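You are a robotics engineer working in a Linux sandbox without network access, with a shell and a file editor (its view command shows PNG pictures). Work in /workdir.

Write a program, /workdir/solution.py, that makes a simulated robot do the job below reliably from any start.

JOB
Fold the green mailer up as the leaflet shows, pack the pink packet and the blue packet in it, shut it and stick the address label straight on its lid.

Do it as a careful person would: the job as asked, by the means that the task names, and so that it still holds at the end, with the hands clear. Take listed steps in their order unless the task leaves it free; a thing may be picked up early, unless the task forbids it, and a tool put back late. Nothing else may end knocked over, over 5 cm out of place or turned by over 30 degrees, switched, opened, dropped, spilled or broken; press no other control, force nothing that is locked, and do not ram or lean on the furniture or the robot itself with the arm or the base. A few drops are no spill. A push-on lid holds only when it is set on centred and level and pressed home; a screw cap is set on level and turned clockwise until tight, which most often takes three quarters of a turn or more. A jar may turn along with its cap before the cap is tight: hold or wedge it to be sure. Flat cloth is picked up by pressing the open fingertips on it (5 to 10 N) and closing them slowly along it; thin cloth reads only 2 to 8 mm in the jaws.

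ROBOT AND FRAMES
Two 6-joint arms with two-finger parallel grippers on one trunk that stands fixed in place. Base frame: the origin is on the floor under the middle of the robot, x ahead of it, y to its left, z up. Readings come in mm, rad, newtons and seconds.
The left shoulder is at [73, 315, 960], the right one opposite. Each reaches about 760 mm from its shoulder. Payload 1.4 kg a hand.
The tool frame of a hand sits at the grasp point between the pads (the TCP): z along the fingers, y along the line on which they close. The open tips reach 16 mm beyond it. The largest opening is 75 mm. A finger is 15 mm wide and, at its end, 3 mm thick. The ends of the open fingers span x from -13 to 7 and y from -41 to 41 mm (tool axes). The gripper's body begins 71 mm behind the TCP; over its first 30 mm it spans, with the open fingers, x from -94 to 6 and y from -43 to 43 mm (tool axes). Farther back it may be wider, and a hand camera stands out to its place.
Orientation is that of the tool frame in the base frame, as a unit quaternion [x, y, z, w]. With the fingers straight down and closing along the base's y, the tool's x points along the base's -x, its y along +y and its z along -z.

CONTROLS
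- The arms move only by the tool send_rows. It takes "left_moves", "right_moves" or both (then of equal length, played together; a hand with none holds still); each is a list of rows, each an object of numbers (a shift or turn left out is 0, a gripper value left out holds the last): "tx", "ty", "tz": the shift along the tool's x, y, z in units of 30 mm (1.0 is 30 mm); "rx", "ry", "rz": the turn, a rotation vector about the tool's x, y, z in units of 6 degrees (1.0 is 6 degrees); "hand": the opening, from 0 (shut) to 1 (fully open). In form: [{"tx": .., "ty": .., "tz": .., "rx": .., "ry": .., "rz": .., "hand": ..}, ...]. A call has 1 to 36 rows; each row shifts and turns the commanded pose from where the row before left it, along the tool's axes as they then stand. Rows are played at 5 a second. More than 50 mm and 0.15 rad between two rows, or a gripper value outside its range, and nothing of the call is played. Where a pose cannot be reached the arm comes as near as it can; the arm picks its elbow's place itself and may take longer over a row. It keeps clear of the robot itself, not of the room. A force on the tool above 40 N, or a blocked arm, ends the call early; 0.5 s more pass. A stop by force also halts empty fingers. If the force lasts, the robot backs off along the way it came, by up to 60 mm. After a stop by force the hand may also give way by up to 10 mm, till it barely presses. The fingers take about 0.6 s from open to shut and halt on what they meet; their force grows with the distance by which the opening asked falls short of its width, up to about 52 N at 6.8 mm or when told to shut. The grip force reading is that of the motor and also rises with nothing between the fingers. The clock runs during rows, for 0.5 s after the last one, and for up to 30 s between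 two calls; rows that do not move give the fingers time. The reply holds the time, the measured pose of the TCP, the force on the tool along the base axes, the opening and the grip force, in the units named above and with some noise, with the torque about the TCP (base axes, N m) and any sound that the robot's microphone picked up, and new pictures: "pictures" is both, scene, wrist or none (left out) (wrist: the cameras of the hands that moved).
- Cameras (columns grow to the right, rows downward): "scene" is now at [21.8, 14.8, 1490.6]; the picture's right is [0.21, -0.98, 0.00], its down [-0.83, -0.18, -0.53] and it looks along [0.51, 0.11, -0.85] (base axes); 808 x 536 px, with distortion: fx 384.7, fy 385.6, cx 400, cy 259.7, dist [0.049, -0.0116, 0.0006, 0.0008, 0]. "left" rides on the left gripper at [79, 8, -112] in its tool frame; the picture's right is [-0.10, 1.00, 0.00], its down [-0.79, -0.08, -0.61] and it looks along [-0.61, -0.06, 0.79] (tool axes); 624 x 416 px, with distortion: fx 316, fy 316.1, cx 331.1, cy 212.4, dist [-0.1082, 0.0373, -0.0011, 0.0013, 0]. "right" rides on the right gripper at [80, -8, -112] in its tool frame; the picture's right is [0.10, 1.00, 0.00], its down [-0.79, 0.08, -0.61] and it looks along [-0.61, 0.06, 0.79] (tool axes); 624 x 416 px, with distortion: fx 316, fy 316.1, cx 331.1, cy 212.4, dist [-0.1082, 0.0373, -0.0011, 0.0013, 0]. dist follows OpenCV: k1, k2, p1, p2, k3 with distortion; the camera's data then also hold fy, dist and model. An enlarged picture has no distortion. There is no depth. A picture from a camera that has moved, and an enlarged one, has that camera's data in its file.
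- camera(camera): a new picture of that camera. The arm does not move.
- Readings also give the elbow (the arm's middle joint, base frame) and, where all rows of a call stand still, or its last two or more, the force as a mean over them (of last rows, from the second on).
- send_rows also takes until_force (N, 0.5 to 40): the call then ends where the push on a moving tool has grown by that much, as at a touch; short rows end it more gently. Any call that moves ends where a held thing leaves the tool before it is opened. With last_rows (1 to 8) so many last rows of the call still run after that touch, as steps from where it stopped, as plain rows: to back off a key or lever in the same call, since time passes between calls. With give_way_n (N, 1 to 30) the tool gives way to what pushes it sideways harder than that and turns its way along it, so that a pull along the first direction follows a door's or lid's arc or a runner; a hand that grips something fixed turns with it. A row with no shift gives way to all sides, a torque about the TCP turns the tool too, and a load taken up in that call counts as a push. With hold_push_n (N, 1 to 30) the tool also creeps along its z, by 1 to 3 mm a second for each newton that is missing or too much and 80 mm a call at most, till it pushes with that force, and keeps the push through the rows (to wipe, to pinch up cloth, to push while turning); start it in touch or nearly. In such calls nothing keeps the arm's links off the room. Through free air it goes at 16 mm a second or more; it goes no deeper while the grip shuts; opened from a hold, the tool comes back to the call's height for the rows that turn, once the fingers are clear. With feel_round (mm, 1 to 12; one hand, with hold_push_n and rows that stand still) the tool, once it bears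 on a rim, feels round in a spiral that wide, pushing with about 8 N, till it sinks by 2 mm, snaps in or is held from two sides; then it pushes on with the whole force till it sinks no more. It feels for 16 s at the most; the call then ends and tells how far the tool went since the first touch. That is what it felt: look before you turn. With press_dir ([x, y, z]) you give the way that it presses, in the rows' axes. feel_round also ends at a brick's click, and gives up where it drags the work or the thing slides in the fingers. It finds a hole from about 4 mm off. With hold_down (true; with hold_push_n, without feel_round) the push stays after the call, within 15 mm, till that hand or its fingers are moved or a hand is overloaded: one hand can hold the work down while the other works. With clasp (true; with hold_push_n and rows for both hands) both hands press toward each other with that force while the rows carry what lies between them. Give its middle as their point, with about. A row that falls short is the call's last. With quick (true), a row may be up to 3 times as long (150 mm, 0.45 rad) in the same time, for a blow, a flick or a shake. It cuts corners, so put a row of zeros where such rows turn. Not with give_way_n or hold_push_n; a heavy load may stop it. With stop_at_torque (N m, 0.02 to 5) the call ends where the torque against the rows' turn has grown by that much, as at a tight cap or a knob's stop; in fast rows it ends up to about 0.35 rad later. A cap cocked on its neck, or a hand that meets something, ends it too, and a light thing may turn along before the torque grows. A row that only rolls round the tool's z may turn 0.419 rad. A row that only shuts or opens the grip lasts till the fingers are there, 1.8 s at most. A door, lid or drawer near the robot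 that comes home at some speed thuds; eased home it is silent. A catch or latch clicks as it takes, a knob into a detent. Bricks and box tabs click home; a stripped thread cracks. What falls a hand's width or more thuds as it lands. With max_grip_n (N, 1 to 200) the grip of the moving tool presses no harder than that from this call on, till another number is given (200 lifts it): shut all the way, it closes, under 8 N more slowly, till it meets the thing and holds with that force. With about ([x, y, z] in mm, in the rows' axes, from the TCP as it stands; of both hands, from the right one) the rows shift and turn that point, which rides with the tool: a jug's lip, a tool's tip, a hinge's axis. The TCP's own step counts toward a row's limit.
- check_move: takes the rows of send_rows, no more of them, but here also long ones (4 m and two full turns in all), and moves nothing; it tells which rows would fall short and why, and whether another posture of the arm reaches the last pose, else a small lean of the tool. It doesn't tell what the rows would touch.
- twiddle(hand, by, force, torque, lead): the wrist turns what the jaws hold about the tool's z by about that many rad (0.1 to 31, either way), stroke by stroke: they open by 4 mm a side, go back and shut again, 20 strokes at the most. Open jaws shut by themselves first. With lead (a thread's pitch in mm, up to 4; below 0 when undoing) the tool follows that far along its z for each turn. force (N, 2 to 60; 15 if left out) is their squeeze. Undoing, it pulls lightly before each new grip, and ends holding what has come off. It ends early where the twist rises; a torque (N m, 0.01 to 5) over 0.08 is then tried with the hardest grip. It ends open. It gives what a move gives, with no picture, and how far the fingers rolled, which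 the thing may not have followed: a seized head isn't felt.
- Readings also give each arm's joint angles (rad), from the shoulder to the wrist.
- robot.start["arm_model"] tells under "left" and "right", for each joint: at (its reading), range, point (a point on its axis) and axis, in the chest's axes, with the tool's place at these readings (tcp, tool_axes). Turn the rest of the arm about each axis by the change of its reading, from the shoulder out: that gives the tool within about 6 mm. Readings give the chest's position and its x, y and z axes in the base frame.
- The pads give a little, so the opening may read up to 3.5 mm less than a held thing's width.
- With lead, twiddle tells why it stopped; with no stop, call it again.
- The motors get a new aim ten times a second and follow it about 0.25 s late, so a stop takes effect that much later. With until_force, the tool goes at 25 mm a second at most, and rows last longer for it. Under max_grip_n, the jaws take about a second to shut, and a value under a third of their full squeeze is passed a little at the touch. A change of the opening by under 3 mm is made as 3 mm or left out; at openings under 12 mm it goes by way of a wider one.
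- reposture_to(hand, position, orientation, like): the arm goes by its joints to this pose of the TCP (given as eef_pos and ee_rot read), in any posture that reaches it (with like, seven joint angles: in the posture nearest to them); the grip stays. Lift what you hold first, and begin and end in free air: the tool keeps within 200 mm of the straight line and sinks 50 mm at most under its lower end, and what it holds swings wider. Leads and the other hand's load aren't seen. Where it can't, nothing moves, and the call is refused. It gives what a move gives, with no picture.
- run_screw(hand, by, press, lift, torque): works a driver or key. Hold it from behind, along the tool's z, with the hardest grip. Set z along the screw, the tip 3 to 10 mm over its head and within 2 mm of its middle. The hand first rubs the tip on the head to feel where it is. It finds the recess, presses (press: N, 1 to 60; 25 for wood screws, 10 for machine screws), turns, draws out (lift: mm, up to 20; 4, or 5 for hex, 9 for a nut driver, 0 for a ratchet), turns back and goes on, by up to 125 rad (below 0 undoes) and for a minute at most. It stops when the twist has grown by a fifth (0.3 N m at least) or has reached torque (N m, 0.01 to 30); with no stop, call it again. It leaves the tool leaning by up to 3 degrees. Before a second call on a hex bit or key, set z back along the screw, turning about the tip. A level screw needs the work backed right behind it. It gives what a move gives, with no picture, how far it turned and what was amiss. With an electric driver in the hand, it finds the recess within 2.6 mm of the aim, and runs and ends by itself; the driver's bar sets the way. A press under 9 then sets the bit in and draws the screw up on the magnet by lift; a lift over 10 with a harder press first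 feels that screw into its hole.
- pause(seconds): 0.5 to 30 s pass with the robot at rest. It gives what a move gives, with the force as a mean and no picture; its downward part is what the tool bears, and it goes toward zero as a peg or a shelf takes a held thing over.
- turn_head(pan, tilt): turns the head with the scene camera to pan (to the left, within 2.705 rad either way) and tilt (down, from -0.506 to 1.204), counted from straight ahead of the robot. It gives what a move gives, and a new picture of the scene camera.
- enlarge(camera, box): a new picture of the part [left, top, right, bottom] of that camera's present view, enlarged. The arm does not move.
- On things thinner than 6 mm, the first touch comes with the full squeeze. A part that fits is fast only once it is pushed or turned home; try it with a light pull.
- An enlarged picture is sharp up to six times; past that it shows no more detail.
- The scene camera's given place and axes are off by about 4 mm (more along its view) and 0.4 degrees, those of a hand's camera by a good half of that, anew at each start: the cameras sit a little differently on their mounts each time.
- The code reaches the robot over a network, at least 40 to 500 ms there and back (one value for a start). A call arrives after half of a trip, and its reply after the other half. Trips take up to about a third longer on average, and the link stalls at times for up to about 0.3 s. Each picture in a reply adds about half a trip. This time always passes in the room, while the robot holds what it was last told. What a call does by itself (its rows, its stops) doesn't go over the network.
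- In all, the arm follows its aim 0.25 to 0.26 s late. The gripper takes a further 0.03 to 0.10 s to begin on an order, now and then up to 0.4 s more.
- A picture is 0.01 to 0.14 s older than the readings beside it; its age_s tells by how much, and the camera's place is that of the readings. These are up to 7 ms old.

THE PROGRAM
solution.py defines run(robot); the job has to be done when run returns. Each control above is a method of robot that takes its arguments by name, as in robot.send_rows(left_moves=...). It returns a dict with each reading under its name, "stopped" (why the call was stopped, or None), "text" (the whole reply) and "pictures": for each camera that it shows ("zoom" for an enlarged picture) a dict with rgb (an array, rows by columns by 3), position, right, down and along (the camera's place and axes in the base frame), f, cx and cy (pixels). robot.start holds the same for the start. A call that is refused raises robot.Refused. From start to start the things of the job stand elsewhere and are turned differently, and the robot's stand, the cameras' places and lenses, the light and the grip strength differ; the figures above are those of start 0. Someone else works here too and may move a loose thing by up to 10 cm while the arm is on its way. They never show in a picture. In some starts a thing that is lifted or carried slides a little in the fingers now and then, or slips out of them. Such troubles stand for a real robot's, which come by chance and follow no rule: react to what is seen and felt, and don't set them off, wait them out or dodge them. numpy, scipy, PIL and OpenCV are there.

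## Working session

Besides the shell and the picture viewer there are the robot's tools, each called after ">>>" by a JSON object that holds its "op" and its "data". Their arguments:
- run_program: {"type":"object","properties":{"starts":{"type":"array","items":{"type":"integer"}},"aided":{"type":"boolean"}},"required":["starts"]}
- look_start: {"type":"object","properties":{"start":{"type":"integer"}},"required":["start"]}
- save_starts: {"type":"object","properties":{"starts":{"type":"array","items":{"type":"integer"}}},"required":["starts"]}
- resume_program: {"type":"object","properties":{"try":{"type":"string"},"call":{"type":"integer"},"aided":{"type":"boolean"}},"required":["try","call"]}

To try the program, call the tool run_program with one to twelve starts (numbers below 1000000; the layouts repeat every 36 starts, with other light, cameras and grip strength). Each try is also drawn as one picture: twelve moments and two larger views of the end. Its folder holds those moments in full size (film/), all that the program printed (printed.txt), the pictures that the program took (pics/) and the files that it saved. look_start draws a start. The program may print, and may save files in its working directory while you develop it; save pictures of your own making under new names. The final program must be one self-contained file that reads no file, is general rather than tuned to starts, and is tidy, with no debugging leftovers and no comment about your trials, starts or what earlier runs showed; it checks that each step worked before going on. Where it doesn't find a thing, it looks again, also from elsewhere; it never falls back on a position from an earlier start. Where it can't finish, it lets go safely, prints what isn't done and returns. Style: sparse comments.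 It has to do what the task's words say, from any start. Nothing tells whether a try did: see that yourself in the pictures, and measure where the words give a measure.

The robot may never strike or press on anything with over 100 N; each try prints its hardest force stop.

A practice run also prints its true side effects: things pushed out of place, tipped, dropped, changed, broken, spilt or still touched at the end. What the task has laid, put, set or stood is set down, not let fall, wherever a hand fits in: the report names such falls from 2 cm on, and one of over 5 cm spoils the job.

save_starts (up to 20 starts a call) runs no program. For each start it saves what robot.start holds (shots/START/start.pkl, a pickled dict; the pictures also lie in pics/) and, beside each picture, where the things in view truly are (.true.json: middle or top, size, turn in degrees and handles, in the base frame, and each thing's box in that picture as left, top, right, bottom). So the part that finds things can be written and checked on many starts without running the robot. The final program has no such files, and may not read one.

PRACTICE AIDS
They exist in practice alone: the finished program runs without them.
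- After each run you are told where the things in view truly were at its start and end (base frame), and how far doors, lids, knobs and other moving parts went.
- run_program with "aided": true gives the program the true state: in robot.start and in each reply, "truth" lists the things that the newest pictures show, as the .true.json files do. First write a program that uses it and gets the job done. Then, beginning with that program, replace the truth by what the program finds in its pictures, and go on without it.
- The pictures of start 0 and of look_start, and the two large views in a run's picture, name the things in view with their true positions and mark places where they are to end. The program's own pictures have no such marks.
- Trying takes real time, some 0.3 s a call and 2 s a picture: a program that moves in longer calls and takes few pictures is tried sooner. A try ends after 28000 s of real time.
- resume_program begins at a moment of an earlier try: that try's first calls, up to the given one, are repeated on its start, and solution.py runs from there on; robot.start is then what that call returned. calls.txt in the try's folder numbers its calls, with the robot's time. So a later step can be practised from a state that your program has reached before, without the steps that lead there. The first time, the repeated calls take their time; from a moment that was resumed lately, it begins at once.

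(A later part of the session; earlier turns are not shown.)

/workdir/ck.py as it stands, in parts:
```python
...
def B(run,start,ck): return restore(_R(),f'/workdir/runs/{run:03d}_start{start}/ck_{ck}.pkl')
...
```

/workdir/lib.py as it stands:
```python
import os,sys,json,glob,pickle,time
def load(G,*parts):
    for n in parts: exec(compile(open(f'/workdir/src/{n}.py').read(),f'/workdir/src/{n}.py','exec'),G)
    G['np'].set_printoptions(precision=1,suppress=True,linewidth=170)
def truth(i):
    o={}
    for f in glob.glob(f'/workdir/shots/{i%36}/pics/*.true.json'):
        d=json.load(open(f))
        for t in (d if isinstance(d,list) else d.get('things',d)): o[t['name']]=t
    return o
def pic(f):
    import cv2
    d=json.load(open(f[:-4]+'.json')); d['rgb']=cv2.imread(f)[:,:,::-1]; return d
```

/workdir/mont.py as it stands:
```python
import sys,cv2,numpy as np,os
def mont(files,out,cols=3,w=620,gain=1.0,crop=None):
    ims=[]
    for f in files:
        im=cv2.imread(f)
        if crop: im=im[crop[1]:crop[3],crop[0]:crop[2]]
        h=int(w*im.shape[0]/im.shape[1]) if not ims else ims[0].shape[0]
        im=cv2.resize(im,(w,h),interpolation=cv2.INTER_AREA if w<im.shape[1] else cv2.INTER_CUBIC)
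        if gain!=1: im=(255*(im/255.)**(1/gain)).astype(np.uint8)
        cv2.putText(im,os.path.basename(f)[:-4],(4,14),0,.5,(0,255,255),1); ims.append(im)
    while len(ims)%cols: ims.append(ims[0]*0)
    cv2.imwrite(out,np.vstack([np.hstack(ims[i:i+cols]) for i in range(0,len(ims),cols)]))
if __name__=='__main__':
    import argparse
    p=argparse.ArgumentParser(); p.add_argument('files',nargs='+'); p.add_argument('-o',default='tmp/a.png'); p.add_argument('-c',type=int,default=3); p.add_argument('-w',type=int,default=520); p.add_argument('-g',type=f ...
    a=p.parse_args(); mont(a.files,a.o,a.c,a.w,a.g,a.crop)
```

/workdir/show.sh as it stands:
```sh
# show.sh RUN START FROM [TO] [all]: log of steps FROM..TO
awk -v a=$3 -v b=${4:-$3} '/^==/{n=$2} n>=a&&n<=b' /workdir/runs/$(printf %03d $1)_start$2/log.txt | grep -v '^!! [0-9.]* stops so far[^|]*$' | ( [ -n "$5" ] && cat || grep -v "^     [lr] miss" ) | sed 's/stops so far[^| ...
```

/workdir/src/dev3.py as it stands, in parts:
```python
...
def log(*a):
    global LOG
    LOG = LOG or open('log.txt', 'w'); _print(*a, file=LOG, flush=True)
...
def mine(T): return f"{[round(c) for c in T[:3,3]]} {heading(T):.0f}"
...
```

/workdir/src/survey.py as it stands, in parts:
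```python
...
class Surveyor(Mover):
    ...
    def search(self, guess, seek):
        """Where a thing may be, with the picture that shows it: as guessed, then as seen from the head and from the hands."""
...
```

```bash
cd /workdir && cat dry.py; cat dryall.sh
```

```text
"""dry.py LAYOUT [words]: runs the job on a kinematic stand-in; draws the planned stages whose title has one of the words."""
import sys,pickle,os,time
os.environ['OMP_NUM_THREADS']=os.environ['OPENBLAS_NUM_THREADS']='1'
sys.path.insert(0,'/workdir')
from lib import load,truth
load(globals(),*'core blank shape plan sight mover survey pack arrange fold lid label main dev3'.split())
cv2.setNumThreads(1)
RESUME={}; UNTIL=os.environ.get('UNTIL'); LIMIT=1e9; DRY=True; log=print; SHOTS=[]; WORDS=sys.argv[2:]
def draw(b,st,tag):
    polys=[]
    for n,T in folded(st.angles).items():
        o=np.array(PANELS[n][3],float); polys.append((apply(st.place@T,np.c_[o,np.full(len(o),1.5)]),(70,170,70)))
    sol=[(apply(t.pose,V),(200,140,90) if a.side>0 else (90,140,220)) for a,t in st.hands.items() for V in hand_shape(t.opening).solids]+[(V,(170,170,170)) for V in b.room.solids[4:] if V[:,2].max()<900]
    for V,col in sol:
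        h=ConvexHull(V)
        for s,e in zip(h.simplices,h.equations): polys.append((V[s],tuple(float(c*(.65+.35*e[:3]@[-.4,.3,.85])) for c in col)))
    ims=[]; u=unit(st.place[:3,0]*[1,1,0]); v=np.cross(UP,u)
    for right,up in((u,v),(u,UP),(v,UP)):
        near=np.cross(right,up); im=np.full((250,310,3),245,np.uint8); c=st.place[:3,3]+30*v+[0,0,110]
        for V,col in sorted(polys,key=lambda p:(p[0]@near).mean()):
            p=np.c_[155+(V-c)@right*.6,150-(V-c)@up*.6].round().astype(np.int32); cv2.fillPoly(im,[p],col)
            if len(V)>3: cv2.polylines(im,[p],True,(0,70,0),1)
        ims.append(im)
    cv2.putText(ims[0],tag,(4,16),0,.5,(0,0,0)); SHOTS.append(np.vstack(ims))
def drawn(b,what,stages):
    if any(w in what for w in WORDS):
        for st in stages: draw(b,st,what)
ROWS=[0]
class Any(float):
    def __lt__(a,b): return b!=55
    def __gt__(a,b): return True
def play(self,paths,grips=None,leads=None,**o):
    st=self.parted(paths,grips or{},leads or{}); n=len(next(iter(st.values()))); ROWS[0]+=n*.2+.8
    for a in paths:
        if self.sightings:
            w={}
            for i,(q,g,lead) in enumerate(st[a]):
                o=self.hand(a.side); op=(a.grip if g is None else g)*WIDEST; m=margins(self.stage({a:Touch(a.true_pose(q),op),o:Touch(o.true_pose(st[o][i][0]) if o in st else o.goal,o.grip*WIDEST)}),self.room)
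                C,J=a.links(q+lead+LAG*a.way); m['cmd']=min(TRUNK.distances(apply(C,hand_shape(4*round(op/4)).points)).min()-14,TRUNK.distances(J[2:]).min()-58)
                P=apply(a.true_pose(q),hand_shape(4*round(op/4)).points); fixed=[k for k,V in enumerate(self.room.solids) if k>1 and V[:,2].max()>775]
                m['fixed']=min(self.room.distances(P)[fixed].min(),self.room.distances(limbs(a,q)[1])[fixed].min()-45)-4; m['table']=m[a.name+' table']; m['hands']+=3
                for k in('cmd','fixed','table','hands'):
                    if m[k]<min(float(os.environ.get('NEAR',0)),w.get(k,[99])[0]): w[k]=(round(m[k]),i+1)
            if w: print('  NEAR',a.name,w,len(st[a]),' '.join(f'{f.name}:{f.lineno}' for f in traceback.extract_stack()[2:-1]))
        for r in self.rows(a,st[a]):
            d=30*np.linalg.norm([r['tx'],r['ty'],r['tz']]); t=np.radians(6)*np.linalg.norm([r['rx'],r['ry'],r['rz']])
            if d>49 or t>.147: print('ROW TOO LONG',d,t)
        a.q=a.aim+FLEX*a.lead/(1/STIFFNESS+FLEX); a.opening=Any(); a.read=a.links(a.q)[0]
    return True
class Fake:
    class Refused(Exception): pass
    def __init__(s,i): s.start=pickle.load(open(f'/workdir/shots/{i%36}/start.pkl','rb'))
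    def __getattr__(s,n): return lambda **k:s.start if n!="pause" else {"text":""}
def calibrate(b):
    t=truth(LAYOUT); P=lambda n,z:frame(turn(UP,t[n]['yaw']),[*t[n]['centre'][:2],z])
    b.table=pickle.load(open('/workdir/tmp/tables.pkl','rb'))[LAYOUT]
    b.place=P('green mailer',740); b.loose={c:P(c+' packet',749) for c in PACKETS if c+' packet' in t}
    for c in PACKETS: b.loose.setdefault(c,b.table@frame(None,[-400-100*(c=='pink'),-120,9]))
    b.loose['label']=b.loose['feeder']=P('address label',815) if 'address label' in t else b.table@frame(turn(UP,-90),[-330,-900,75])
    if not all(n in t for n in('address label','pink packet','blue packet')): print('GUESSED',[n for n in('address label','pink packet','blue packet') if n not in t])
    b.table=pickle.load(open('/workdir/tmp/tables.pkl','rb'))[LAYOUT]
    tall=lambda x,y:apply(b.table,np.r_[block((x,-25),y,(-50,0)),block((x+70,45),y,[270])])
    b.others=[tall(-215,(-535 if LAYOUT==10 else -455,-25)),tall(-220,(-1500,-1160)),apply(b.table,block((-420,-320),(-1200,-1070),(-50,35)))]
    b.furnish(); b.sightings=[1]
    for a in b.arms: b.play({a:[a.solve(b.resting(a).pose)]})
    print('table',mine(b.table),{n:mine(T) for n,T in b.loose.items() if n!='label'})
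Body.clicks=property(lambda s:2,lambda s,v:None); Body.play=play; Body.settle=lambda *a,**k:None; Mover.drawn=drawn; Surveyor.calibrate=calibrate
Mover.trace=Mover.snap=Surveyor.glance=Surveyor.adjust=Surveyor.hand_view=lambda *a,**k:None
def look(b,*c): b.place=lying(*bearings(b.place))
Surveyor.look=look; Surveyor.find=lambda b,n:b.loose[n]
match=lambda v,c,pose,*a:(pose,1)
Labeller.label_at=lambda b,g:g if b.label_laid or not b.label_hold else None
_noted=noted
Mover.noted=lambda b,what,*a:None if what=='hover' else _noted(b,what,*a)
checkpoint=lambda b,n:print('==',n,mine(b.place),'%.0f s cpu %.0f'%(ROWS[0],time.process_time()))
def fail(b,what,*a):
    if what=='failed' and not os.environ.get('GO') and not (RAKED and RAKED.pop()): raise Until(str(a[0])+' '+' '.join(f'{f.name}:{f.lineno}' for f in traceback.extract_tb(a[0].__traceback__)[1:]))
    if what!='hover': _noted(b,what,*a)
Mover.noted=fail
_rake=Carrier.rake
def rake(b,c):
    _rake(b,c); T=b.loose[c]; b.loose[c]=shifted(T,60*unit([400,max(260,240+b.place[1,3]),T[2,3]]-T[:3,3])); b.furnish(); RAKED.append(1)
Carrier.rake=rake; RAKED=[]
if __name__=='__main__':
    CK=sys.argv[1].split(':'); LAYOUT=int(CK[len(CK)>1])
    if len(CK)>1: checkpoint=lambda b,n,N=[0],c=checkpoint:(c(b,n),N.append(0),len(N)>2+int(os.environ.get('MORE',0)) and sys.exit())
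    try: b=restore(Fake(LAYOUT),f'/workdir/runs/{int(CK[0]):03d}_start{CK[1]}/ck_{CK[2]}.pkl') if len(CK)>1 else Worker(Fake(LAYOUT)); b.work(); print('DONE %.0f s cpu %.0f'%(ROWS[0],time.process_time()))
    except Until as e: print('STOPPED',e)
    finally:
        if SHOTS: cv2.imwrite('/workdir/tmp/a.png',np.hstack(SHOTS[-5:]))
# dryall.sh [layouts]: dry runs in parallel, prints the last line of each
mkdir -p /workdir/tmp/dry; cd /workdir; L=${@:-$(seq 0 35)}
echo $L | tr ' ' '\n' | xargs -P $(nproc) -I{} sh -c 'timeout 550 python3 dry.py {} > tmp/dry/{}.txt 2>&1'
for i in $L; do echo "$i: $(grep -c elsewhere tmp/dry/$i.txt) $(tail -1 tmp/dry/$i.txt | cut -c1-130)"; done
```

```bash
cd /workdir && python3 - <<'E'
exec(open('/workdir/ck.py').read())
for k in range(36):
    t=truth(k)
    print(k,[(n[:14],[round(c) for c in x['centre']],round(x['yaw']),x.get('size')) for n,x in t.items() if 'leaflet' in n], [n for n in t if 'mailer' not in n and n not in ('address label','pink packet','blue packet')])
for s,c in((83,3),(39,5)):
    b=B(91,s,c); print(s,mine(b.table)); 
    for o in b.others: print(o[len(o)//3:2*len(o)//3,:2].round().tolist(), o[-1].round())
E
python3 mont.py runs/091_start83/film/00* runs/091_start83/film/03* runs/091_start83/film/05* runs/091_start83/film/06* runs/091_start83/film/08* runs/091_start83/film/11* -c 3 -w 560
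```

```text
0 [] []
1 [] []
2 [] []
3 [] ['label feeder']
4 [] ['label feeder']
5 [] []
6 [] []
7 [] ['label feeder']
8 [] []
9 [] []
10 [] []
11 [] []
12 [] []
13 [] []
14 [] []
15 [] []
16 [] ['label feeder']
17 [] []
18 [] []
19 [] ['label feeder']
20 [] []
21 [] []
22 [] []
23 [] []
24 [] ['teal swab']
25 [] []
26 [] []
27 [] ['label feeder']
28 [] []
29 [] ['label feeder']
30 [] []
31 [] []
32 [] []
33 [] []
34 [] []
35 [] ['label feeder']
83 [786, 431, 740] -4
[[756.0, 404.0], [576.0, 420.0], [532.0, 416.0], [496.0, 4.0], [660.0, -16.0], [732.0, -4.0]] [ 802.   -9. 1010.]
[[376.0, -624.0], [296.0, -644.0], [292.0, -716.0], [368.0, -780.0], [380.0, -776.0], [388.0, -632.0]] [ 388. -632.  775.]
[[160.0, -584.0], [116.0, -584.0], [112.0, -628.0], [164.0, -628.0]] [ 164. -628.  775.]
39 [773, 527, 740] 3
[[764.0, 96.0], [748.0, 496.0], [740.0, 500.0], [572.0, 492.0], [540.0, 484.0], [528.0, 220.0], [528.0, 84.0], [540.0, 76.0], [712.0, 72.0]] [ 782.   75. 1010.]
[[808.0, -800.0], [804.0, -648.0], [628.0, -648.0], [608.0, -656.0], [612.0, -728.0], [728.0, -800.0]] [ 798. -797. 1010.]
[[500.0, -588.0], [420.0, -580.0], [408.0, -584.0], [416.0, -696.0], [428.0, -700.0], [504.0, -688.0]] [ 504. -688.  775.]
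```

View /workdir/tmp/a.png

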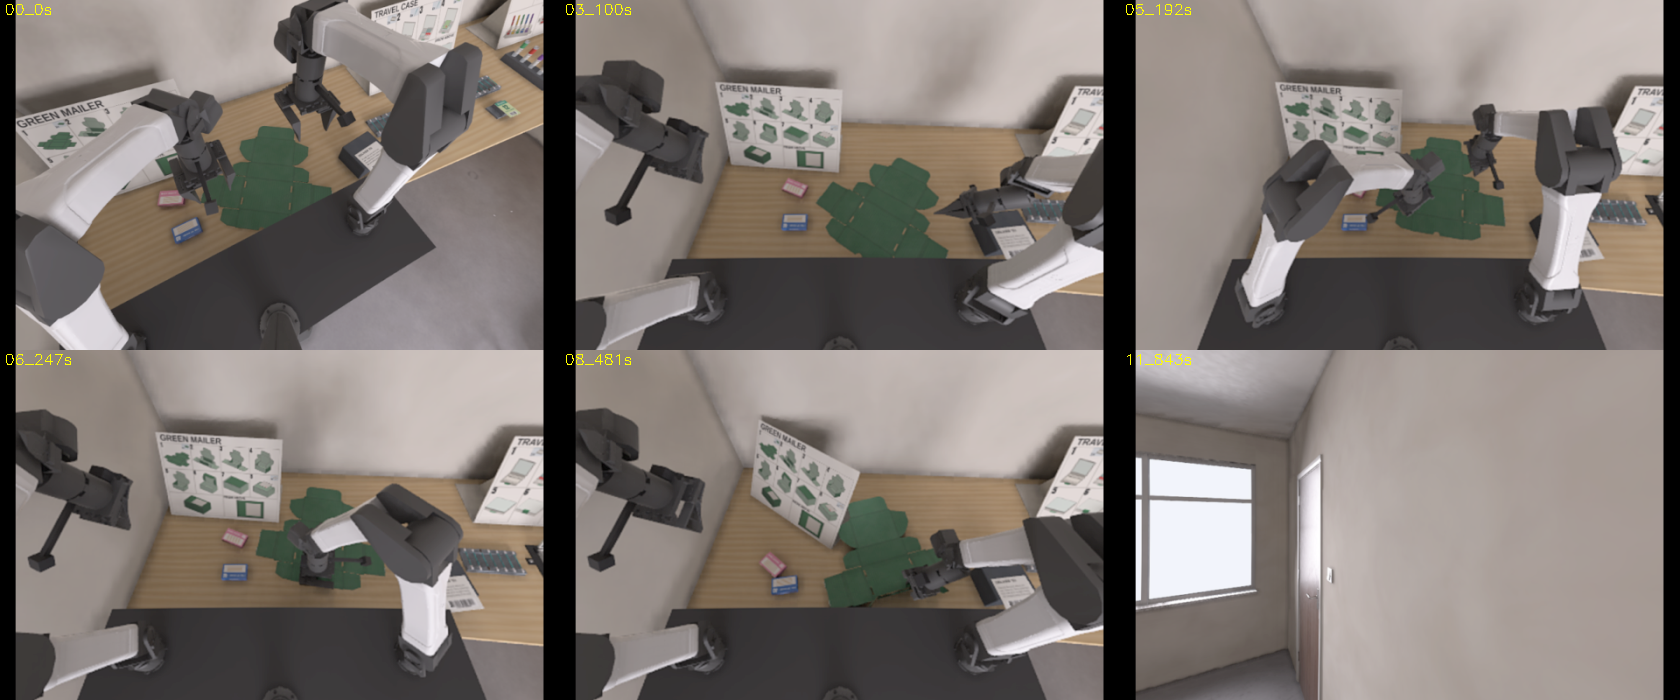

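```bash
cd /workdir && ls runs/091_start39/film; python3 mont.py runs/091_start83/s050* runs/091_start83/s051* runs/091_start83/s052* runs/091_start83/film/07* runs/091_start39/s057* runs/091_start39/s058* runs/091_start39/s059* runs/091_start39/film/08* -c 4 -w 430; sed -n '190,212p' runs/091_start83/calls.txt | cut -c1-150
```

```text
00_0s.png
01_19s.png
02_66s.png
03_94s.png
04_121s.png
05_154s.png
06_221s.png
07_280s.png
08_354s.png
09_446s.png
10_612s.png
11_680s.png
190 414.8 s send_rows
191 415.6 s send_rows
192 415.6 s enlarge
193 417.5 s send_rows
194 419.9 s send_rows
195 424.4 s send_rows
196 426.8 s send_rows
197 427.6 s send_rows
198 427.7 s enlarge
199 433.6 s send_rows
200 435.8 s send_rows
201 436.6 s send_rows
202 437.4 s send_rows
203 438.6 s send_rows
204 441.0 s send_rows
205 441.1 s enlarge
206 442.0 s reposture_to
207 444.2 s send_rows
208 445.0 s reposture_to
209 447.2 s send_rows
210 452.1 s send_rows
211 456.9 s send_rows
212 457.0 s enlarge
```

View /workdir/tmp/a.png

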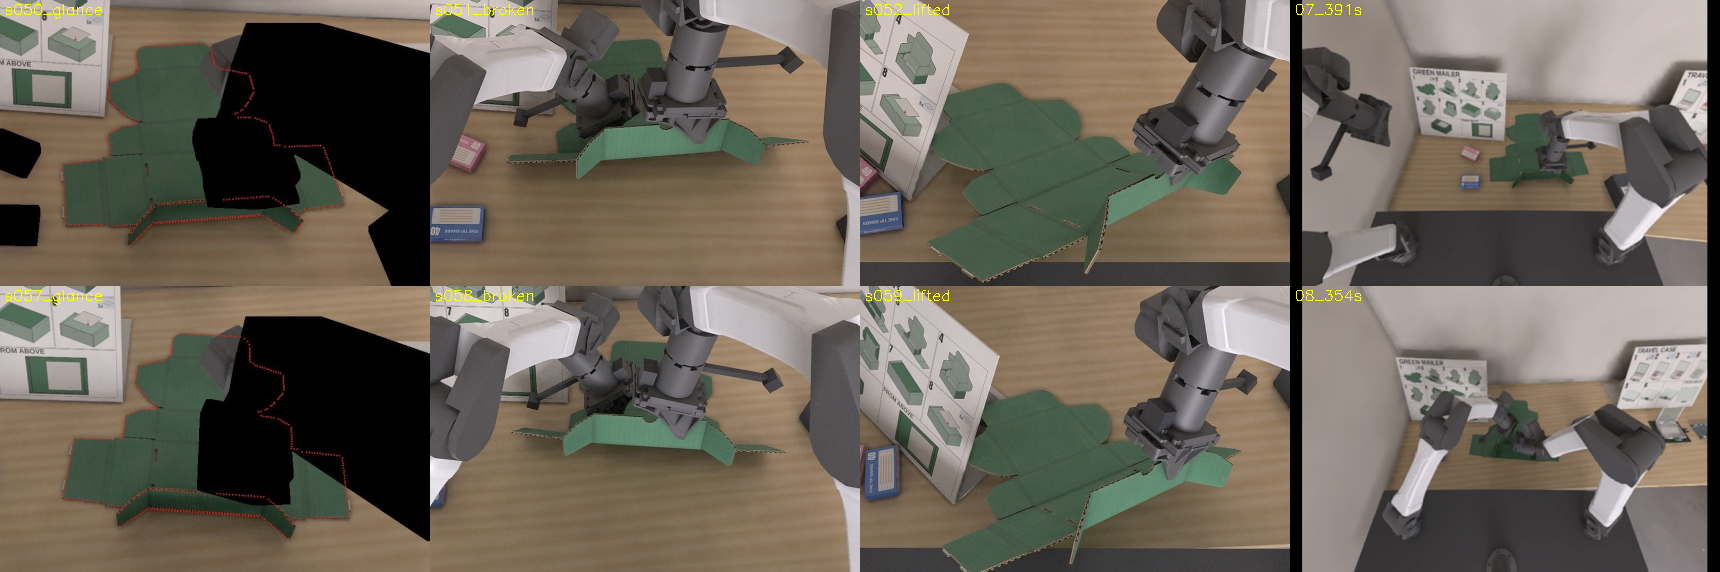

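```bash
cd /workdir && sh show.sh 91 42 22 23; echo; sh show.sh 91 41 29 29; echo; sh show.sh 91 41 12 17; echo; sh show.sh 91 45 11 12 ; sh show.sh 91 45 22 22
```

```text
== 22 take the label | call 783 t 1487.9 real 2660 cpu 106
  find s145 label [535, -280, 815] -58 1.19 true [540, -277, 815] -57
  plan stick the label on [-1, 18, 20, 47, 36, 3, 75] {}
  find s146 label at [535, -282, 815] -58 0.91 true [540, -277, 815] -57
* s147 around [375, -186, 741] -78 Rw=94 open [0.0, 34.0]
* s148 peeled [375, -186, 741] -78 Rw=94 open [0.0, 0.0]
  peel [-4.  2.  9.] [ 1. -1. -1.]
* s149 peeled [375, -186, 741] -78 Rw=94 open [0.0, 0.0]
  peel [-2. -3. 11.] [ 2. -0. -2.]
* s150 peeled [375, -186, 741] -78 Rw=94 open [0.0, 0.0]
  peel [-4. -0.  9.] [ 3. -1. -3.]
FAILED the label does not come off the feeder
* s151 failed [375, -186, 741] -78 Rw=94 open [0.0, 34.3]
  look s152 276 17 [370, -189, 740] -78 true [375, -186, 741] -78 Rw=94(90)
== 23 take the label | call 809 t 1526.2 real 2716 cpu 107
  find s153 label [535, -280, 815] -58 1.20 true [540, -277, 815] -58
  plan stick the label on [-1, 18, 20, 47, 37, 8, 78] {}
  find s154 label at [535, -282, 815] -58 0.92 true [540, -277, 815] -58
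* s155 around [375, -186, 741] -78 Rw=94 open [0.0, 34.0]
* s156 peeled [375, -186, 741] -78 Rw=94 open [0.0, 0.0]
  peel [ 2. -2. -1.] [-2.  1.  2.]

== 29 take the label | call 914 t 1956.0 real 3219 cpu 184
  find s186 label [403, -252, 815] -109 1.22 true [395, -252, 815] -110
  plan stick the label on [1, 8, 43, 49, 32, 30, 101] {}
  find s187 label at [407, -277, 815] -91 0.26 true [395, -252, 815] -110
FAILED the label was moved
* s188 failed [387, -32, 741] -77 Rt=87 Rw=94 open [0.0, 56.6]
  look s189 236 31 [390, -32, 740] -76 true [387, -32, 741] -77 Rt=87

== 12 stand the back wall up | call 455 t 1055.2 real 1862 cpu 105
  plan stand the back wall up [1, 27] {}
  glance s098 332 5 [373, 101, 740] -70 true [372, 98, 741] -71 Lbe=83 Rbe=79 Rfe=82(87) Ro=30 back=80 lid=-29
* s099 stood [374, 99, 742] -73 Lbe=83 Rbe=79 Rfe=82 Ro=6 lid=-29 open [0.0, 1.9]
  look s100 420 7 [375, 101, 740] -72 true [374, 99, 742] -73 Lbe=83 Lfe=83(87)
== 13 lock the right side | call 466 t 1075.2 real 1882 cpu 105
  elsewhere roll a side wall -32.0 -3.0 [ 52.   9. -27.]
  plan move the box [1, 0, 0, -2, 2, -1] {}
  glance s101 168 1 [375, 101, 740] -72 true [374, 99, 742] -73 Lbe=83 Lfe=83(87) Rbe=80 Rfe=82(87) Ro=17 front=88(92) lid=-29
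  look s102 403 12 [418, 10, 740] -116 true [416, 7, 741] -117 
  plan roll a side wall [16, -20, 22, 35, 0, 90] {'right trunk': (4, 0), 'right room': (-4, 0)}
FAILED there is no room to roll a side wall
* s103 failed [416, 7, 741] -117  open [0.0, 0.0]
  look s104 402 13 [418, 10, 740] -116 true [416, 7, 741] -117 
== 14 lock the right side | call 482 t 1108.9 real 1932 cpu 118
  elsewhere roll a side wall -9.0 5.0 [ 44. 133. -17.]
  plan move the box [1, 4, 15, -29, 24, 5] {}
  glance s105 216 0 [418, 9, 740] -116 true [416, 7, 741] -117 Lbe=83 Lfe=83(87) Rbe=80 Rfe=82 Ro=17 lid=-29(-25)
  look s106 417 12 [411, 135, 740] -107 true [410, 132, 741] -108 Lfe=83(87)
  plan roll a side wall [16, -18, 21, 36, 0, 89] {'right room': (4, 0)}
  glance s107 332 18 [411, 135, 740] -107 true [410, 132, 741] -108 Lbe=83 Lfe=83(89) Rbe=80 Rfe=82 Ro=18 back=87 front=87 lid=-30
  route right 23 [0, 5, 1]
!! 1170.3 stopped in row 2 (right hand): the force on the tool passed its limit at 41 N (the readings are from after the stop)
FAILED a hand was stopped
* s108 failed [410, 132, 741] -108 Lbe=83 Lfe=83 Rbe=80 Rfe=82 Ro=18 back=87 front=87 open [0.0, 0.0]
  look s109 417 12 [411, 134, 740] -107 true [410, 132, 741] -108 Lfe=83(87)
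== 15 lock the right side | call 512 t 1190.7 real 2023 cpu 135
  plan roll a side wall [15, -19, 27, 31, 5, 89] {'right room': (2, 0)}
  glance s110 334 15 [411, 134, 740] -107 true [410, 132, 741] -108 Lbe=83 Lfe=83(87) Rbe=80 Rfe=82 back=87 front=87 lid=-30
  route right 15 [0, 11, 2, 1]
!! 1217.8 stopped in row 1 (right hand): the force on the tool passed its limit at 41 N (the readings are from after the stop)
FAILED a hand is blocked
* s111 failed [411, 133, 741] -107 Lbe=82 Lfe=83 Rbe=80 Rfe=82 Ro=17 back=87 front=87 open [0.0, 0.0]
  look s112 416 12 [413, 136, 740] -107 true [411, 133, 741] -107 Lfe=83(87)
== 16 lock the right side | call 531 t 1239.2 real 2081 cpu 142
  plan roll a side wall [13, -21, 30, 29, 2, 89] {'right table': (2, 0), 'right room': (5, 0)}
  glance s113 332 17 [413, 136, 740] -107 true [411, 133, 741] -107 Lbe=82 Lfe=83(88) Rbe=80 Rfe=82 back=87 front=87 lid=-30
  route right 31 [0, 5, 1]
* s114 up [411, 133, 741] -107 Lbe=82 Lfe=83 Rbe=80 Rfe=82 Ro=12 Rt=-2 back=87 front=87 open [0.0, 69.4]
* s115 over [411, 133, 741] -107 Lbe=82 Lfe=83 Rbe=80 Rfe=82 Ro=12 Rt=-2 back=87 front=87 open [0.0, 69.4]
FAILED the card does not follow the hand
* s116 failed [411, 133, 741] -107 Lbe=82 Lfe=83 Rbe=80 Rfe=82 Ro=12 Rt=-2 back=87 front=87 open [0.0, 60.5]
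  look s117 416 12 [413, 136, 740] -106 true [411, 133, 741] -107 Lfe=83
== 17 bend the right side up | call 568 t 1299.7 real 2170 cpu 147
  plan tip the box [62, -24, 21] {}
  glance s118 160 4 [413, 136, 740] -107 true [411, 133, 741] -107 Lbe=82 Lfe=83 Rbe=80 Rfe=82 Ro=12 Rt=-2 back=87 front=87 lid=-30
* s119 rocked [395, 87, 819] -106 tilt 61 Lbe=82 Lfe=83 Rbe=84 Rfe=85 Ro=61 back=84 front=86 open [0.0, 2.1]
  look s120 415 13 [413, 140, 740] -106 true [411, 137, 741] -107 Lfe=83(87)

== 11 lock the right side | call 398 t 857.6 real 1699 cpu 115
  elsewhere roll a side wall -19.0 1.0 [ 29. 133.  -9.]
  plan move the box [1, 11, 10, -25, -16, -15] {}
  glance s078 229 23 [381, 21, 740] -87 true [378, 18, 741] -87 Lbe=82 Lfe=84(92) Rbe=80 Rfe=83(88) Ro=14 lid=-33
  look s079 404 14 [396, 134, 740] -99 true [392, 130, 741] -99 Lbe=82 Lfe=84(89)
  plan roll a side wall [18, -19, 21, 36, -2, 89] {'right table': (1, 0), 'right trunk': (3, 6)}
  glance s080 317 30 [396, 134, 740] -99 true [392, 130, 741] -99 Lbe=82 Lfe=84(91) Rbe=80 Rfe=83 Ro=14 lid=-33
  route right 41 [0, 8, 1]
* s081 up [392, 130, 741] -99 Lbe=82 Lfe=84 Rbe=80 Rfe=83 Ro=12 Rt=-2 open [0.0, 70.0]
* s082 over [392, 130, 741] -99 Lbe=82 Lfe=84 Rbe=80 Rfe=83 Ro=12 Rt=-2 open [0.0, 67.1]
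* s083 rolled [392, 130, 741] -99 Lbe=82 Lfe=84 Rbe=80 Rfe=83 Ro=12 Rt=-2 open [0.0, 38.5]
* s084 squeezed [393, 128, 741] -101 Lbe=82 Lfe=84 Rfe=83 Ro=12 Rt=-2 open [0.0, 2.2]
FAILED a side wall does not close
* s085 failed [393, 128, 741] -101 Lbe=82 Lfe=84 Rfe=83 Ro=12 Rt=-2 open [0.0, 2.2]
  look s086 409 18 [397, 132, 740] -101 true [393, 128, 741] -101 Lbe=82 Lfe=84(88)
== 12 bend the right side up | call 456 t 958.7 real 1852 cpu 132
  plan tip the box [60, 13, 9] {}
  glance s087 177 5 [397, 132, 740] -101 true [393, 128, 741] -101 Lbe=82 Lfe=84(88) Rbe=80 Rfe=83 Ro=12 Rt=-2 lid=-33
* s088 rocked [386, 84, 818] -101 tilt 60 Lbe=82 Lfe=84 Rbe=84 Rfe=86 Ro=60 back=84 lid=-33 open [0.0, 2.2]
  look s089 411 4 [397, 134, 740] -101 true [393, 130, 741] -101 Lbe=82 Lfe=84(89)
== 22 fold the left wing in | call 744 t 1454.8 real 2694 cpu 155
  plan flatten a wing [6, -183, -1, 10, 30, 46, 178, 6] {}
  glance s141 197 19 [380, 94, 740] -101 true [377, 90, 741] -102 Ri=93 Rt=86(90) Rw=93
  glance s142 51 95 [357, -195, 740] -87 true [351, -160, 746] -86 tilt 3 Ri=93 Rt=86(90)
FAILED the mailer was moved
* s143 failed [351, -160, 746] -86 tilt 3 Ri=93 Rt=86 open [0.0, 2.4]
  look s144 238 10 [354, -159, 740] -86 true [351, -160, 741] -86 Ri=93 Rt=86(90) lid=-27 tuck=57(64)
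```

```bash
cd /workdir && cat > tmp/sb.py <<'E'
import sys,glob,re
for d in sorted(glob.glob(f'/workdir/runs/{int(sys.argv[1]):03d}_start*')):
    out=[];step=None
    for l in open(d+'/log.txt'):
        if l.startswith('=='): step=l.split('|')[0][3:].strip(); 
        if step and re.search('right front ear|bend the|stand the',step) and (l.startswith('  look') or l.startswith('*')):
            g=lambda k:(re.search(r'\b'+k+r'=(-?\d+)',l) or [0,'.'])[1]
            if l.startswith('  look'): continue
            out.append(f"{l.split()[2]}:b{g('back')} f{g('front')} R{g('Ro')} L{g('Lo')}")
        if step and re.search('bend the|stand the|lock the',step) and l.startswith('  glance'):
            g=lambda k:(re.search(r'\b'+k+r'=(-?\d+)',l) or [0,'.'])[1]
            o=f"[{step.split()[1]} b{g('back')} f{g('front')} R{g('Ro')} L{g('Lo')} e{g('Rbe')},{g('Lbe')}]"
            if o not in out[-1:]: out.append(o)
        if l.startswith('FAILED') and 'lock' in step: out.append('FAIL')
    print(d[-2:],' '.join(o for o in out if o[0] in '[F'))
E
python3 tmp/sb.py 91
```

```text
37 [bend b78 f82 R. L. e80,82] [stand b78 f. R31 L. e79,82] [lock b. f. R17 L. e80,82] [lock b85 f. R18 L. e80,82] [bend b88 f. R. L. e.,82] [lock b. f90 R. L31 e.,82] [lock b. f. R. L31 e.,82]
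38 [bend b76 f83 R. L. e82,84] [stand b77 f. R30 L. e81,84] [lock b. f. R16 L. e82,84] [bend b. f. R. L. e.,84] [lock b. f90 R. L26 e.,83] [lock b. f. R. L26 e.,83]
39 
41 [bend b79 f79 R. L. e80,83] [stand b80 f. R30 L. e79,83] [lock b. f88 R17 L. e80,83] FAIL [lock b. f. R17 L. e80,83] [lock b87 f87 R18 L. e80,83] FAIL [lock b87 f87 R. L. e80,83] FAIL [lock b87 f87 R. L. e80,82] FAIL [bend b87 f87 R12 L. e80,82] [lock b84 f. R28 L. e79,82] [bend b. f. R. L. e.,82] [bend b. f88 R. L. e.,82] [lock b88 f. R. L31 e.,82] [lock b. f. R. L30 e.,82]
42 [bend b87 f83 R. L. e84,83] [lock b. f. R28 L. e83,83] [lock b83 f86 R27 L. e83,83] [bend b. f. R. L. e.,83] [lock b. f90 R. L24 e.,82] [lock b. f. R. L24 e.,82]
45 [bend b78 f82 R. L. e80,82] [stand b78 f. R31 L. e80,82] [lock b. f. R14 L. e80,82] FAIL [bend b. f. R12 L. e80,82] [lock b85 f. R28 L. e80,82] [bend b. f. R. L. e.,82] [lock b. f. R. L25 e.,82] [lock b. f. R. L24 e.,82]
46 [bend b73 f80 R. L. e79,84] [stand b76 f. R29 L. e79,84] [lock b. f. R20 L. e78,84] [lock b. f. R21 L. e78,84] [bend b. f. R. L. e.,84] [lock b. f. R. L24 e.,83] [lock b. f. R. L28 e.,83]
62 [bend b74 f79 R. L. e80,81] [stand b76 f. R30 L. e79,81] [lock b. f. R19 L. e79,81] [bend b. f. R. L. e.,81] [lock b. f. R. L33 e.,82]
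63 [bend b80 f82 R. L. e84,81] [stand b80 f. R31 L. e84,81] [lock b. f. R25 L. e85,81] [lock b. f. R25 L. e84,81] [bend b. f. R. L. e.,81] [lock b. f89 R. L31 e.,81] [lock b. f. R. L30 e.,81]
65 [bend b78 f82 R. L. e84,82] [stand b78 f. R30 L. e83,82] [lock b. f. R30 L. e.,82] FAIL [lock b. f. R50 L. e.,82] [bend b. f. R. L. e.,82] [lock b. f89 R. L30 e.,82] [lock b. f. R. L30 e.,82]
66 [bend b80 f83 R. L. e82,82] [lock b. f. R32 L. e86,82] [lock b. f. R30 L. e84,82] [bend b. f. R. L. e.,82] [lock b. f. R. L24 e.,82]
83 
```

```bash
cd /workdir && cat src/lid.py; sh show.sh 91 65 11 13 all | cut -c1-150 | head -48
```

```text
class Closer(Folder):
    """Packs and shuts the box."""

    def __init__(self, robot):
        super().__init__(robot)
        self.packed, self.wings_in = {}, set()

    def pack(self, colour):
        def course(lean, v, u):
            slot = self.place @ frame(turn([0, -side, 0], lean) @ turn(UP, 90), [side * u, v, CARD + 8 + 25 * sin(lean)])
            over = shifted(slot, 76 * slot[:3, 2])
            beside = self.place @ frame(turn(UP, 90), [math.copysign(205, apply(inverse(self.place), start[:3, 3])[0]), 0, 35])
            return [beside, shifted(blend(beside, over, 0.35), 40 * UP)] * (not inside) + [over, blend(over, slot, 0.7), slot]

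        self.rest()
        self.look()
        start = self.find(colour)
        inside = self.in_box(start)
        side, u = (-1, 57 - max(self.packed.values())) if self.packed else (1, 35)
        if not (self.packed and self.in_box(start, 68)):
            self.carry(colour, course, [(8, 0, 16), (4, 0, 9), (u, u - 1, u + 1)], self.plan if inside else self.prepare)
            self.look()
        if not self.in_box(self.loose[colour]):
            raise Failed(f"the {colour} packet is not in the mailer")
        self.packed[colour] = np.clip(apply(inverse(self.place), self.loose[colour][:3, 3])[0], 27, 38)
        del self.loose[colour]
        self.furnish()

    def present(self, what, side, make, ranges):
        """Plan a step along with the place of the box, and bring the box there with the hand that is to hold it."""
        def holder(*grip):
            return {self.hand(side): self.front_grip(self.place, {}, *grip, side)._replace(force=-6 * UP)}

        def stages(*settings):
            first, self.place = self.stage(holder(*settings[3:5])), self.spot(*settings[:3])
            later, self.place = make(holder(*settings[3:5]), *settings[5:]), first.place
            return [first, *later]

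        ranges = [*SPOT[:2], (15 * side, -45, 45), (10, -20, 40), (30, 0, 45), *ranges]
        settings = self.plan(what, stages, ranges, [(0, y, *(liked for liked, _, _ in ranges[2:])) for y in (-170 * side, 100 * side)])
        self.slide(self.spot(*settings[:3]), side, *settings[3:5])
        self.glide(holder(*settings[3:5]), rows=3)
        self.glance()
        return settings[5:]

    def crease(self, flap, side):
        """Take a flap of the lid by its faces and twist it about its crease."""
        arm = self.hand(side)

        def twisted(angle, u, v, slant, ahead):
            angles = {**self.angles, flap: angle}
            pose = panel_pose(flap, angles) @ gripping(side * u, v, 90 + side * (90 + slant), -side)
            return Touch(self.place @ tipped(pose[:3, 3], crease_line(flap, angles)[1], max(0, ahead - angle)) @ pose, on=(flap,))

        def stages(holder, *grip):
            states = [(start, 60, 45), (start, 60, 0), (102, 0, 0), (56, 24, 0), (56, 24, 45)]
            touches = [twisted(angle, *grip) for angle, _, _ in states]
            return [self.stage({arm: backed(t, -away * t.pose[:3, 2], opening=opening), **holder}, {flap: angle})
                    for t, (angle, opening, away) in zip(touches, states)]

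        start = self.angles[flap]
        spot = [(30, 0, 48), (268, 260, 276), (60, 5, 90)] if flap == "tuck" else [(103, 97, 108), (190, 170, 200), (30, -10, 70)]
        grip = self.present("crease a flap of the lid", -side, stages, spot + [(0, 0, 35)])
        flat = twisted(start, *grip)
        self.grasp(arm, flat, -45 * flat.pose[:3, 2], 60)
        self.glide(*[{arm: twisted(angle, *grip)} for angle in np.linspace(start, 102, 11)])
        self.snap("twisted")
        self.robot.pause(seconds=3)
        self.glide(*[{arm: twisted(angle, *grip)} for angle in (87, 71, 56)])
        self.angles[flap] = 55
        self.leave(arm, -45 * arm.goal[:3, 2], 24)
        self.rest(arm)
        self.leave(self.hand(-side), 65 * UP, 24)

    def clamping(self, side, lid, u, v, slant, opening=0.0, place=None):
        """The hand on the lid and a wing that is folded onto it, one finger lying against the lid."""
        angles, place = {**self.angles, "lid": lid, ("wing", side): 172}, self.place if place is None else place
        grip = shifted(gripping(side * u, v, 90 + side * (90 + slant), -side), max(2, opening / 2 - 4) * UP)
        return self.stage({self.hand(side): Touch(place @ panel_pose("lid", angles) @ grip, opening, on=("lid", ("wing", side)))}, angles, place)

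    def unclamping(self, side, lid, grip, place=None):
        stage = self.clamping(side, lid, *grip, 70, place)
        return [stage._replace(hands={arm: backed(t, k * side * stage.place[:3, 0]) for arm, t in stage.hands.items()}) for k in (0, 55)]

    def flatten_wing(self, side):
        """Fold a creased wing right onto the lid, so that it will stay past the square. The left hand also bends the lid forward."""
        arm, other, lid = self.hand(side), self.hand(-side), self.angles["lid"]

        def pushing(away, force, *grip):
            outward = side * self.place[:3, 0]
            return {arm: backed(self.clamping(side, lid, *grip).hands[arm], away * outward, opening=64, force=-force * outward)}

        def stages(holder, *grip):
            pushes = [self.clamping(side, lid, *grip)._replace(hands={**pushing(away, 0, *grip), **holder}) for away in (68, 0)]
            return [*pushes, self.clamping(side, lid if side > 0 else 45, *grip)]

        grip = self.present("flatten a wing", -side, stages, [(44, 38, 48), (190, 176, 200), (0, -30, 30)])
        self.travel(arm, pushing(68, 0, *grip)[arm])
        self.glide(*[pushing(*state, *grip) for state in ((54, 0), (27, 3.5), (0, 2.5))], step=7)
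        self.snap("pushed")
        self.hold(arm, 1, 0)
        self.glide(self.clamping(side, lid, *grip).hands, rows=2)
        if not 4 < arm.opening < 12:
            raise Failed("a wing did not fold")
        self.angles["wing", side] = 100
        self.wings_in.add(side)
        if side < 0:
            self.leave(other, 65 * UP, 24)
            self.rest(other)
            self.swing_lid(grip)
        self.glide(*[stage.hands for stage in self.unclamping(side, self.angles["lid"], grip)], rows=8)
        if side > 0:
            self.leave(other, 65 * UP, 24)

    def swing_lid(self, grip):
        left, angles = self.left, np.linspace(self.angles["lid"], 45, 12)
        self.glide(*[{left: self.clamping(-1, angle, *grip).hands[left]._replace(force=-2.5 * UP)} for angle in angles])
        self.snap("swung")
        self.robot.pause(seconds=4)
        spot = self.plan("let the lid go", lambda *s: self.unclamping(-1, 16, grip, self.spot(*s)), [*SPOT[:2], (28, 0, 45)])
        self.glide(*[self.clamping(-1, angle, *grip).hands for angle in (36, 26, 16)])
        self.place, self.angles["lid"] = self.spot(*spot), 16
        self.glide(self.clamping(-1, 16, *grip).hands, rows=8)

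    def shut_lid(self):
        """With the left hand as a stop behind the box, one right finger bends the tuck in and the other lowers the lid."""
        left, right = self.arms
        lid, rest = self.angles["lid"], np.clip(self.angles["tuck"], 52, 72)
        if lid < 8:
            self.wings_in.clear()
            raise Failed("a wing has caught on a side wall")

        def stopping(u, *lean):
            return Touch(self.place @ posed(leaning(*lean, -1), [u, 63, 44]), on=("back", "lid"))

        def tucking(angle, tuck, depth, u, lean, back):
            moments = {"lid": 0.6 * crease_moment("lid", angle, lid) + np.interp(angle, [43, 62], [0, 240]), "tuck": 0.85 * crease_moment("tuck", tuck, rest)}
            touch = self.nudging({"lid": angle, "tuck": tuck}, "tuck", u, depth, turn([-1, 0, 0], back) @ leaning(lean, 0, 90), 50, 1, 2, moments)
            touch = touch._replace(on=("lid", "tuck"))
            return touch._replace(axes=touch.axes[[1, 0, 2]], free=1) if tuck > 105 else touch

        def shutting(angle, push, u, lean, _):
            back, opening = np.interp(angle, [76, 80], [-9, -3]), np.interp(angle, [76, 80], [50, 72])
            touch = self.nudging({"lid": angle}, "lid", u, 45, turn([-1, 0, 0], back) @ leaning(lean, 0, 90), opening, -1, 2)
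            return touch._replace(force=-push * UP, on=("lid", "tuck"))

        def stages(*settings):
            hand, stop = settings[:3], stopping(settings[0], *settings[3:])
            first = self.stage({right: backed(tucking(*course[0], *hand), 30 * UP), left: backed(stop, 25 * self.place[:3, 1] + 15 * UP)})
            later = [self.stage({right: tucking(*state, *hand), left: stop}, {"lid": state[0], "tuck": state[1]}) for state in course[3::4]]
            return [first, *later, self.stage({right: shutting(90, 12, *hand), left: stop}, {"lid": 90, "tuck": 90})]

        course = [(*state, 11) for state in [*np.linspace((lid, rest), (40, rest + 14), 4), (42, 82), (44, 92), (45, 102)]]
        course += [(46, 112, 14), (52, 112, 16), (58, 112, 18), (63, 112, 18), (66, 112, 18)]
        settings = self.prepare("shut the lid", stages, [(18, 14, 30), (20, 0, 45), (-26, -40, -15), (55, 20, 75), (25, 10, 50), (80, -90, 130)])
        hand, stop, behind = settings[:3], stopping(settings[0], *settings[3:]), self.place[:3, 1]
        self.approach(left, stop, 25 * behind + 15 * UP, self.glance)
        self.glance()
        self.approach(right, backed(tucking(*course[0], *hand), 8 * UP), 30 * UP)
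        steps = [{right: tucking(*state, *hand)} for state in course]
        self.guide(steps[:5], limit=1)
        self.glide({left: stop._replace(force=-4 * behind), **steps[5]}, rows=4)
        self.snap("tuck", "right")
        self.glide(steps[6], rows=3)
        self.guide(steps[7:], limit=4, give=2)
        self.snap("tuck", "right")
        self.angles["lid"], self.angles["tuck"] = 70, 102
        self.glide(*[{left: backed(stop, 6 * behind), right: shutting(angle, 5, *hand)} for angle in (76, 80)], rows=5)
        self.snap("free", "right")
        self.guide([{right: shutting(angle, 4, *hand)} for angle in (84, 89)], limit=6)
        self.angles["lid"], self.angles["tuck"] = 85, 93
        self.push_home(right, shutting(90, 0, *hand))
        self.leave(left, 25 * behind + 15 * UP)

    def push_home(self, arm, touch):
        for push in (12, 17, 22):
            self.glide({arm: touch._replace(force=-push * UP)}, rows=4)
            self.take(self.robot.pause(seconds=8))
            self.snap("pressed", arm.name)
            self.noted("home", arm.miss(touch.at), arm.force)
            if arm.miss(touch.at)[2] > -4:
                self.angles.update(dict.fromkeys(["lid", "tuck", ("wing", 1), ("wing", -1)], 90))
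                break
        self.leave(arm, 70 * UP)

    def press_lid(self):
        def pressing(side, *lean):
            return {self.hand(side): Touch(self.place @ posed(leaning(*lean, side), [0, -30, 68]), force=-8 * UP, on=("lid", "tuck"))}

        settings = self.plan("press the lid", lambda *s: [self.stage(pressing(*s))], PIN[1:], ways=[(1,), (-1,)])
        (arm, touch), = pressing(*settings).items()
        self.travel(arm, backed(touch, 70 * UP))
        self.glide({arm: touch}, step=5)
        self.push_home(arm, touch)
== 11 stand the back wall up | call 387 t 831.1 real 1557 cpu 73
  plan stand the back wall up [1, 25] {}
  glance s076 310 11 [401, 82, 740] -88 true [402, 84, 741] -88 Lbe=82 Rbe=83(89) Rfe=86 Ro=30 back=78 lid=-35
* s077 stood [403, 84, 742] -89 Lbe=82 Lfe=82 Rfe=86 Ro=30 lid=-35 open [0.0, 1.9]
  look s078 389 2 [402, 82, 740] -89 true [403, 84, 741] -89 Lbe=82 Lfe=82(86)
== 12 lock the right side | call 398 t 851.9 real 1582 cpu 73
  plan roll a side wall [19, -25, 20, 35, 0, 90] {}
  glance s079 306 7 [402, 82, 740] -89 true [403, 84, 741] -89 Lbe=82 Lfe=82(89) Rfe=86 Ro=30 lid=-35
     r miss [-2.7 -1.2 -1.6] F [ 0.8 -0.   0. ] extra [-0.4] read [ 1.6  0.6 -0.4]
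     r miss [ 0.7 -1.1  0.9] F [ 1.3 -0.   0. ] extra [-0.3] read [1.3 2.6 0.8]
     r miss [0.7 1.3 4.3] F [ 1.5 -0.   0. ] extra [-0.2] read [1.4 1.6 1.1]
     r miss [-0.3  1.6  8.4] F [2.2 0.  0. ] extra [-0.3] read [2.3 0.  0.4]
     r miss [-1.6  2.9 10.7] F [2.3 0.  0. ] extra [-0.8] read [ 2.  -1.7 -0.3]
* s080 up [403, 84, 741] -89 Lbe=82 Lfe=82 Ri=9 Rt=10 open [0.0, 69.8]
     r miss [-2.3  8.8  6.3] F [3.2 0.  0. ] extra [-0.7] read [3.2 2.2 1.3]
     r miss [-0.6  7.2  6.2] F [ 3.1 -0.4  0. ] extra [-0.7  0.3] read [ 0.6  0.8 -2.3]
     r miss [1.8 4.  6.1] F [ 3.5 -0.3  0. ] extra [-0.4  0.3] read [ 3.5 -0.2 -0.1]
     r miss [-0.2  6.9  6. ] F [ 3.8 -0.  -0. ] extra [-0.2  0.8] read [4.  1.1 1. ]
* s081 over [403, 84, 741] -89 Lbe=82 Lfe=82 Ri=12 Ro=86 Rt=82 open [0.0, 67.0]
     r miss [10.8  7.2  3.3] F [ 3.6  0.9 -0. ] extra [1.9 2.7] read [7.9 9.3 6. ]
     r miss [11.3  6.7  3.5] F [ 3.6  0.9 -0. ] extra [3. 3.] read [11.  12.2  2.4]
     r miss [11.7  6.3  3.3] F [ 3.6  0.9 -0. ] extra [3. 3.] read [11.   9.5  2.1]
     r miss [21.6 13.3  3.2] F [ 2.4  1.9 -0. ] extra [3. 3.] read [ 9.1 16.5  5.3]
     r miss [21.5 12.4  4.2] F [ 2.4  1.9 -0. ] extra [3. 3.] read [11.1 17.6  5. ]
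     r miss [22.4 12.9  3.8] F [ 2.4  1.9 -0. ] extra [3. 3.] read [11.2 16.6  3.3]
FAILED the card does not follow the hand
* s082 failed [403, 84, 741] -89 Lbe=82 Lfe=82 Ri=13 Rt=80 open [0.0, 50.2]
  look s083 394 10 [402, 83, 740] -89 true [403, 84, 741] -89 Lbe=82 Lfe=82(86)
== 13 lock the right side | call 431 t 905.3 real 1664 cpu 75
  plan roll a side wall [19, -25, 20, 35, 0, 89] {}
  glance s084 310 17 [402, 82, 740] -89 true [403, 84, 741] -89 Lbe=82 Lfe=82(89) Rfe=87(82) Ro=50 lid=-35
     r miss [-1.3 -0.1 -1.3] F [0.8 0.1 0. ] extra [-0.2] read [2.2 2.1 0.3]
     r miss [-5.1 -2.9 -3.1] F [1.6 0.2 0. ] extra [-1.] read [0.7 0.5 1.8]
     r miss [-4.7 -3.1 -3.8] F [1.6 0.2 0. ] extra [-1.] read [0.4 1.1 1. ]
     r miss [-4.9 -3.  -3.6] F [1.6 0.2 0. ] extra [-1.] read [0.6 1.4 0.8]
     r miss [-3.8 -5.6 -3.6] F [2.3 0.2 0. ] extra [-1.] read [ 0.2  1.5 -0.4]
     r miss [-1.3 -5.3 -3.8] F [3.1 0.3 0. ] extra [-1.] read [2.1 1.  0.6]
* s085 up [403, 84, 741] -89 Lbe=82 Lfe=82 Ri=2 Rt=46 open [0.0, 72.1]
     r miss [-0.9  1.2 -0.5] F [ 3.8 -0.  -0. ] extra [-0.   0.2] read [4.2 2.2 1.1]
* s086 over [403, 84, 741] -89 Lbe=82 Lfe=82 Ri=24 Ro=77 Rt=79 open [0.0, 69.5]
     r miss [12.2  2.9 -0.9] F [ 3.6  0.9 -0. ] extra [1.8 1.5] read [7.7 8.9 3.5]
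     r miss [12.5  2.1 -0.9] F [ 3.6  0.9 -0. ] extra [3.  2.9] read [9.6 9.1 2.6]
     r miss [12.4  2.1 -1.1] F [ 3.6  0.9 -0. ] extra [3. 3.] read [10.2  7.7  1.2]
     r miss [ 6.3 -3.4 -1.7] F [ 2.4  1.9 -0. ] extra [3.  2.2] read [4.1 2.  0.6]
     r miss [ 4.8 -3.1 -2.6] F [ 2.4  1.9 -0. ] extra [3.  1.4] read [4.7 3.  1.5]
     r miss [ 1.8 -4.8 -1.8] F [ 2.4  1.9 -0. ] extra [3. 0.] read [ 4.5 -0.  -0.5]
     r miss [-19.6  -4.5   5.3] F [1.2 2.1 0. ] extra [ 0.6 -1.4] read [0.7 0.3 0.1]
     r miss [-15.6  -5.    8.7] F [1.2 2.1 0. ] extra [-1.3 -2.9] read [ 1.3 -0.4 -2. ]
```

```bash
cd /workdir && python3 mont.py runs/091_start45/s141* runs/091_start45/s142* runs/091_start45/s143* runs/091_start42/s147* runs/091_start42/s148* runs/091_start42/s156* -c 3 -w 520; grep -h "find.* label " runs/091_start4[15]/log.txt
```

```text
  find s003 label [401, -248, 815] -111 1.20 true [395, -253, 815] -109
  find s027 label [401, -254, 815] -109 1.22 true [395, -253, 815] -109
  find s186 label [403, -252, 815] -109 1.22 true [395, -252, 815] -110
  find s187 label at [407, -277, 815] -91 0.26 true [395, -252, 815] -110
  find s190 label [403, -253, 815] -110 1.22 true [395, -252, 815] -110
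  find s191 label at [400, -253, 815] -109 0.80 true [395, -252, 815] -110
  find s194 label at [418, -277, 815] -98 0.01 true [400, -51, 892] -83 tilt 58
  find s200 label at [397, -48, 804] -76 0.93 true [393, -50, 804] -77 tilt 2
  find s003 label [454, -270, 815] -114 1.17 true [453, -270, 815] -115
  find s027 label [458, -268, 815] -115 1.20 true [453, -270, 815] -115
  find s159 label [461, -271, 815] -115 1.11 true [458, -273, 815] -119 tilt 1
  find s160 label at [462, -272, 815] -119 0.84 true [458, -273, 815] -119 tilt 1
  find s163 label at [451, -296, 815] -112 -0.00 true [402, -129, 893] -77 tilt 57
  find s169 label at [398, -128, 804] -83 0.93 true [394, -130, 804] -83 tilt 2
```

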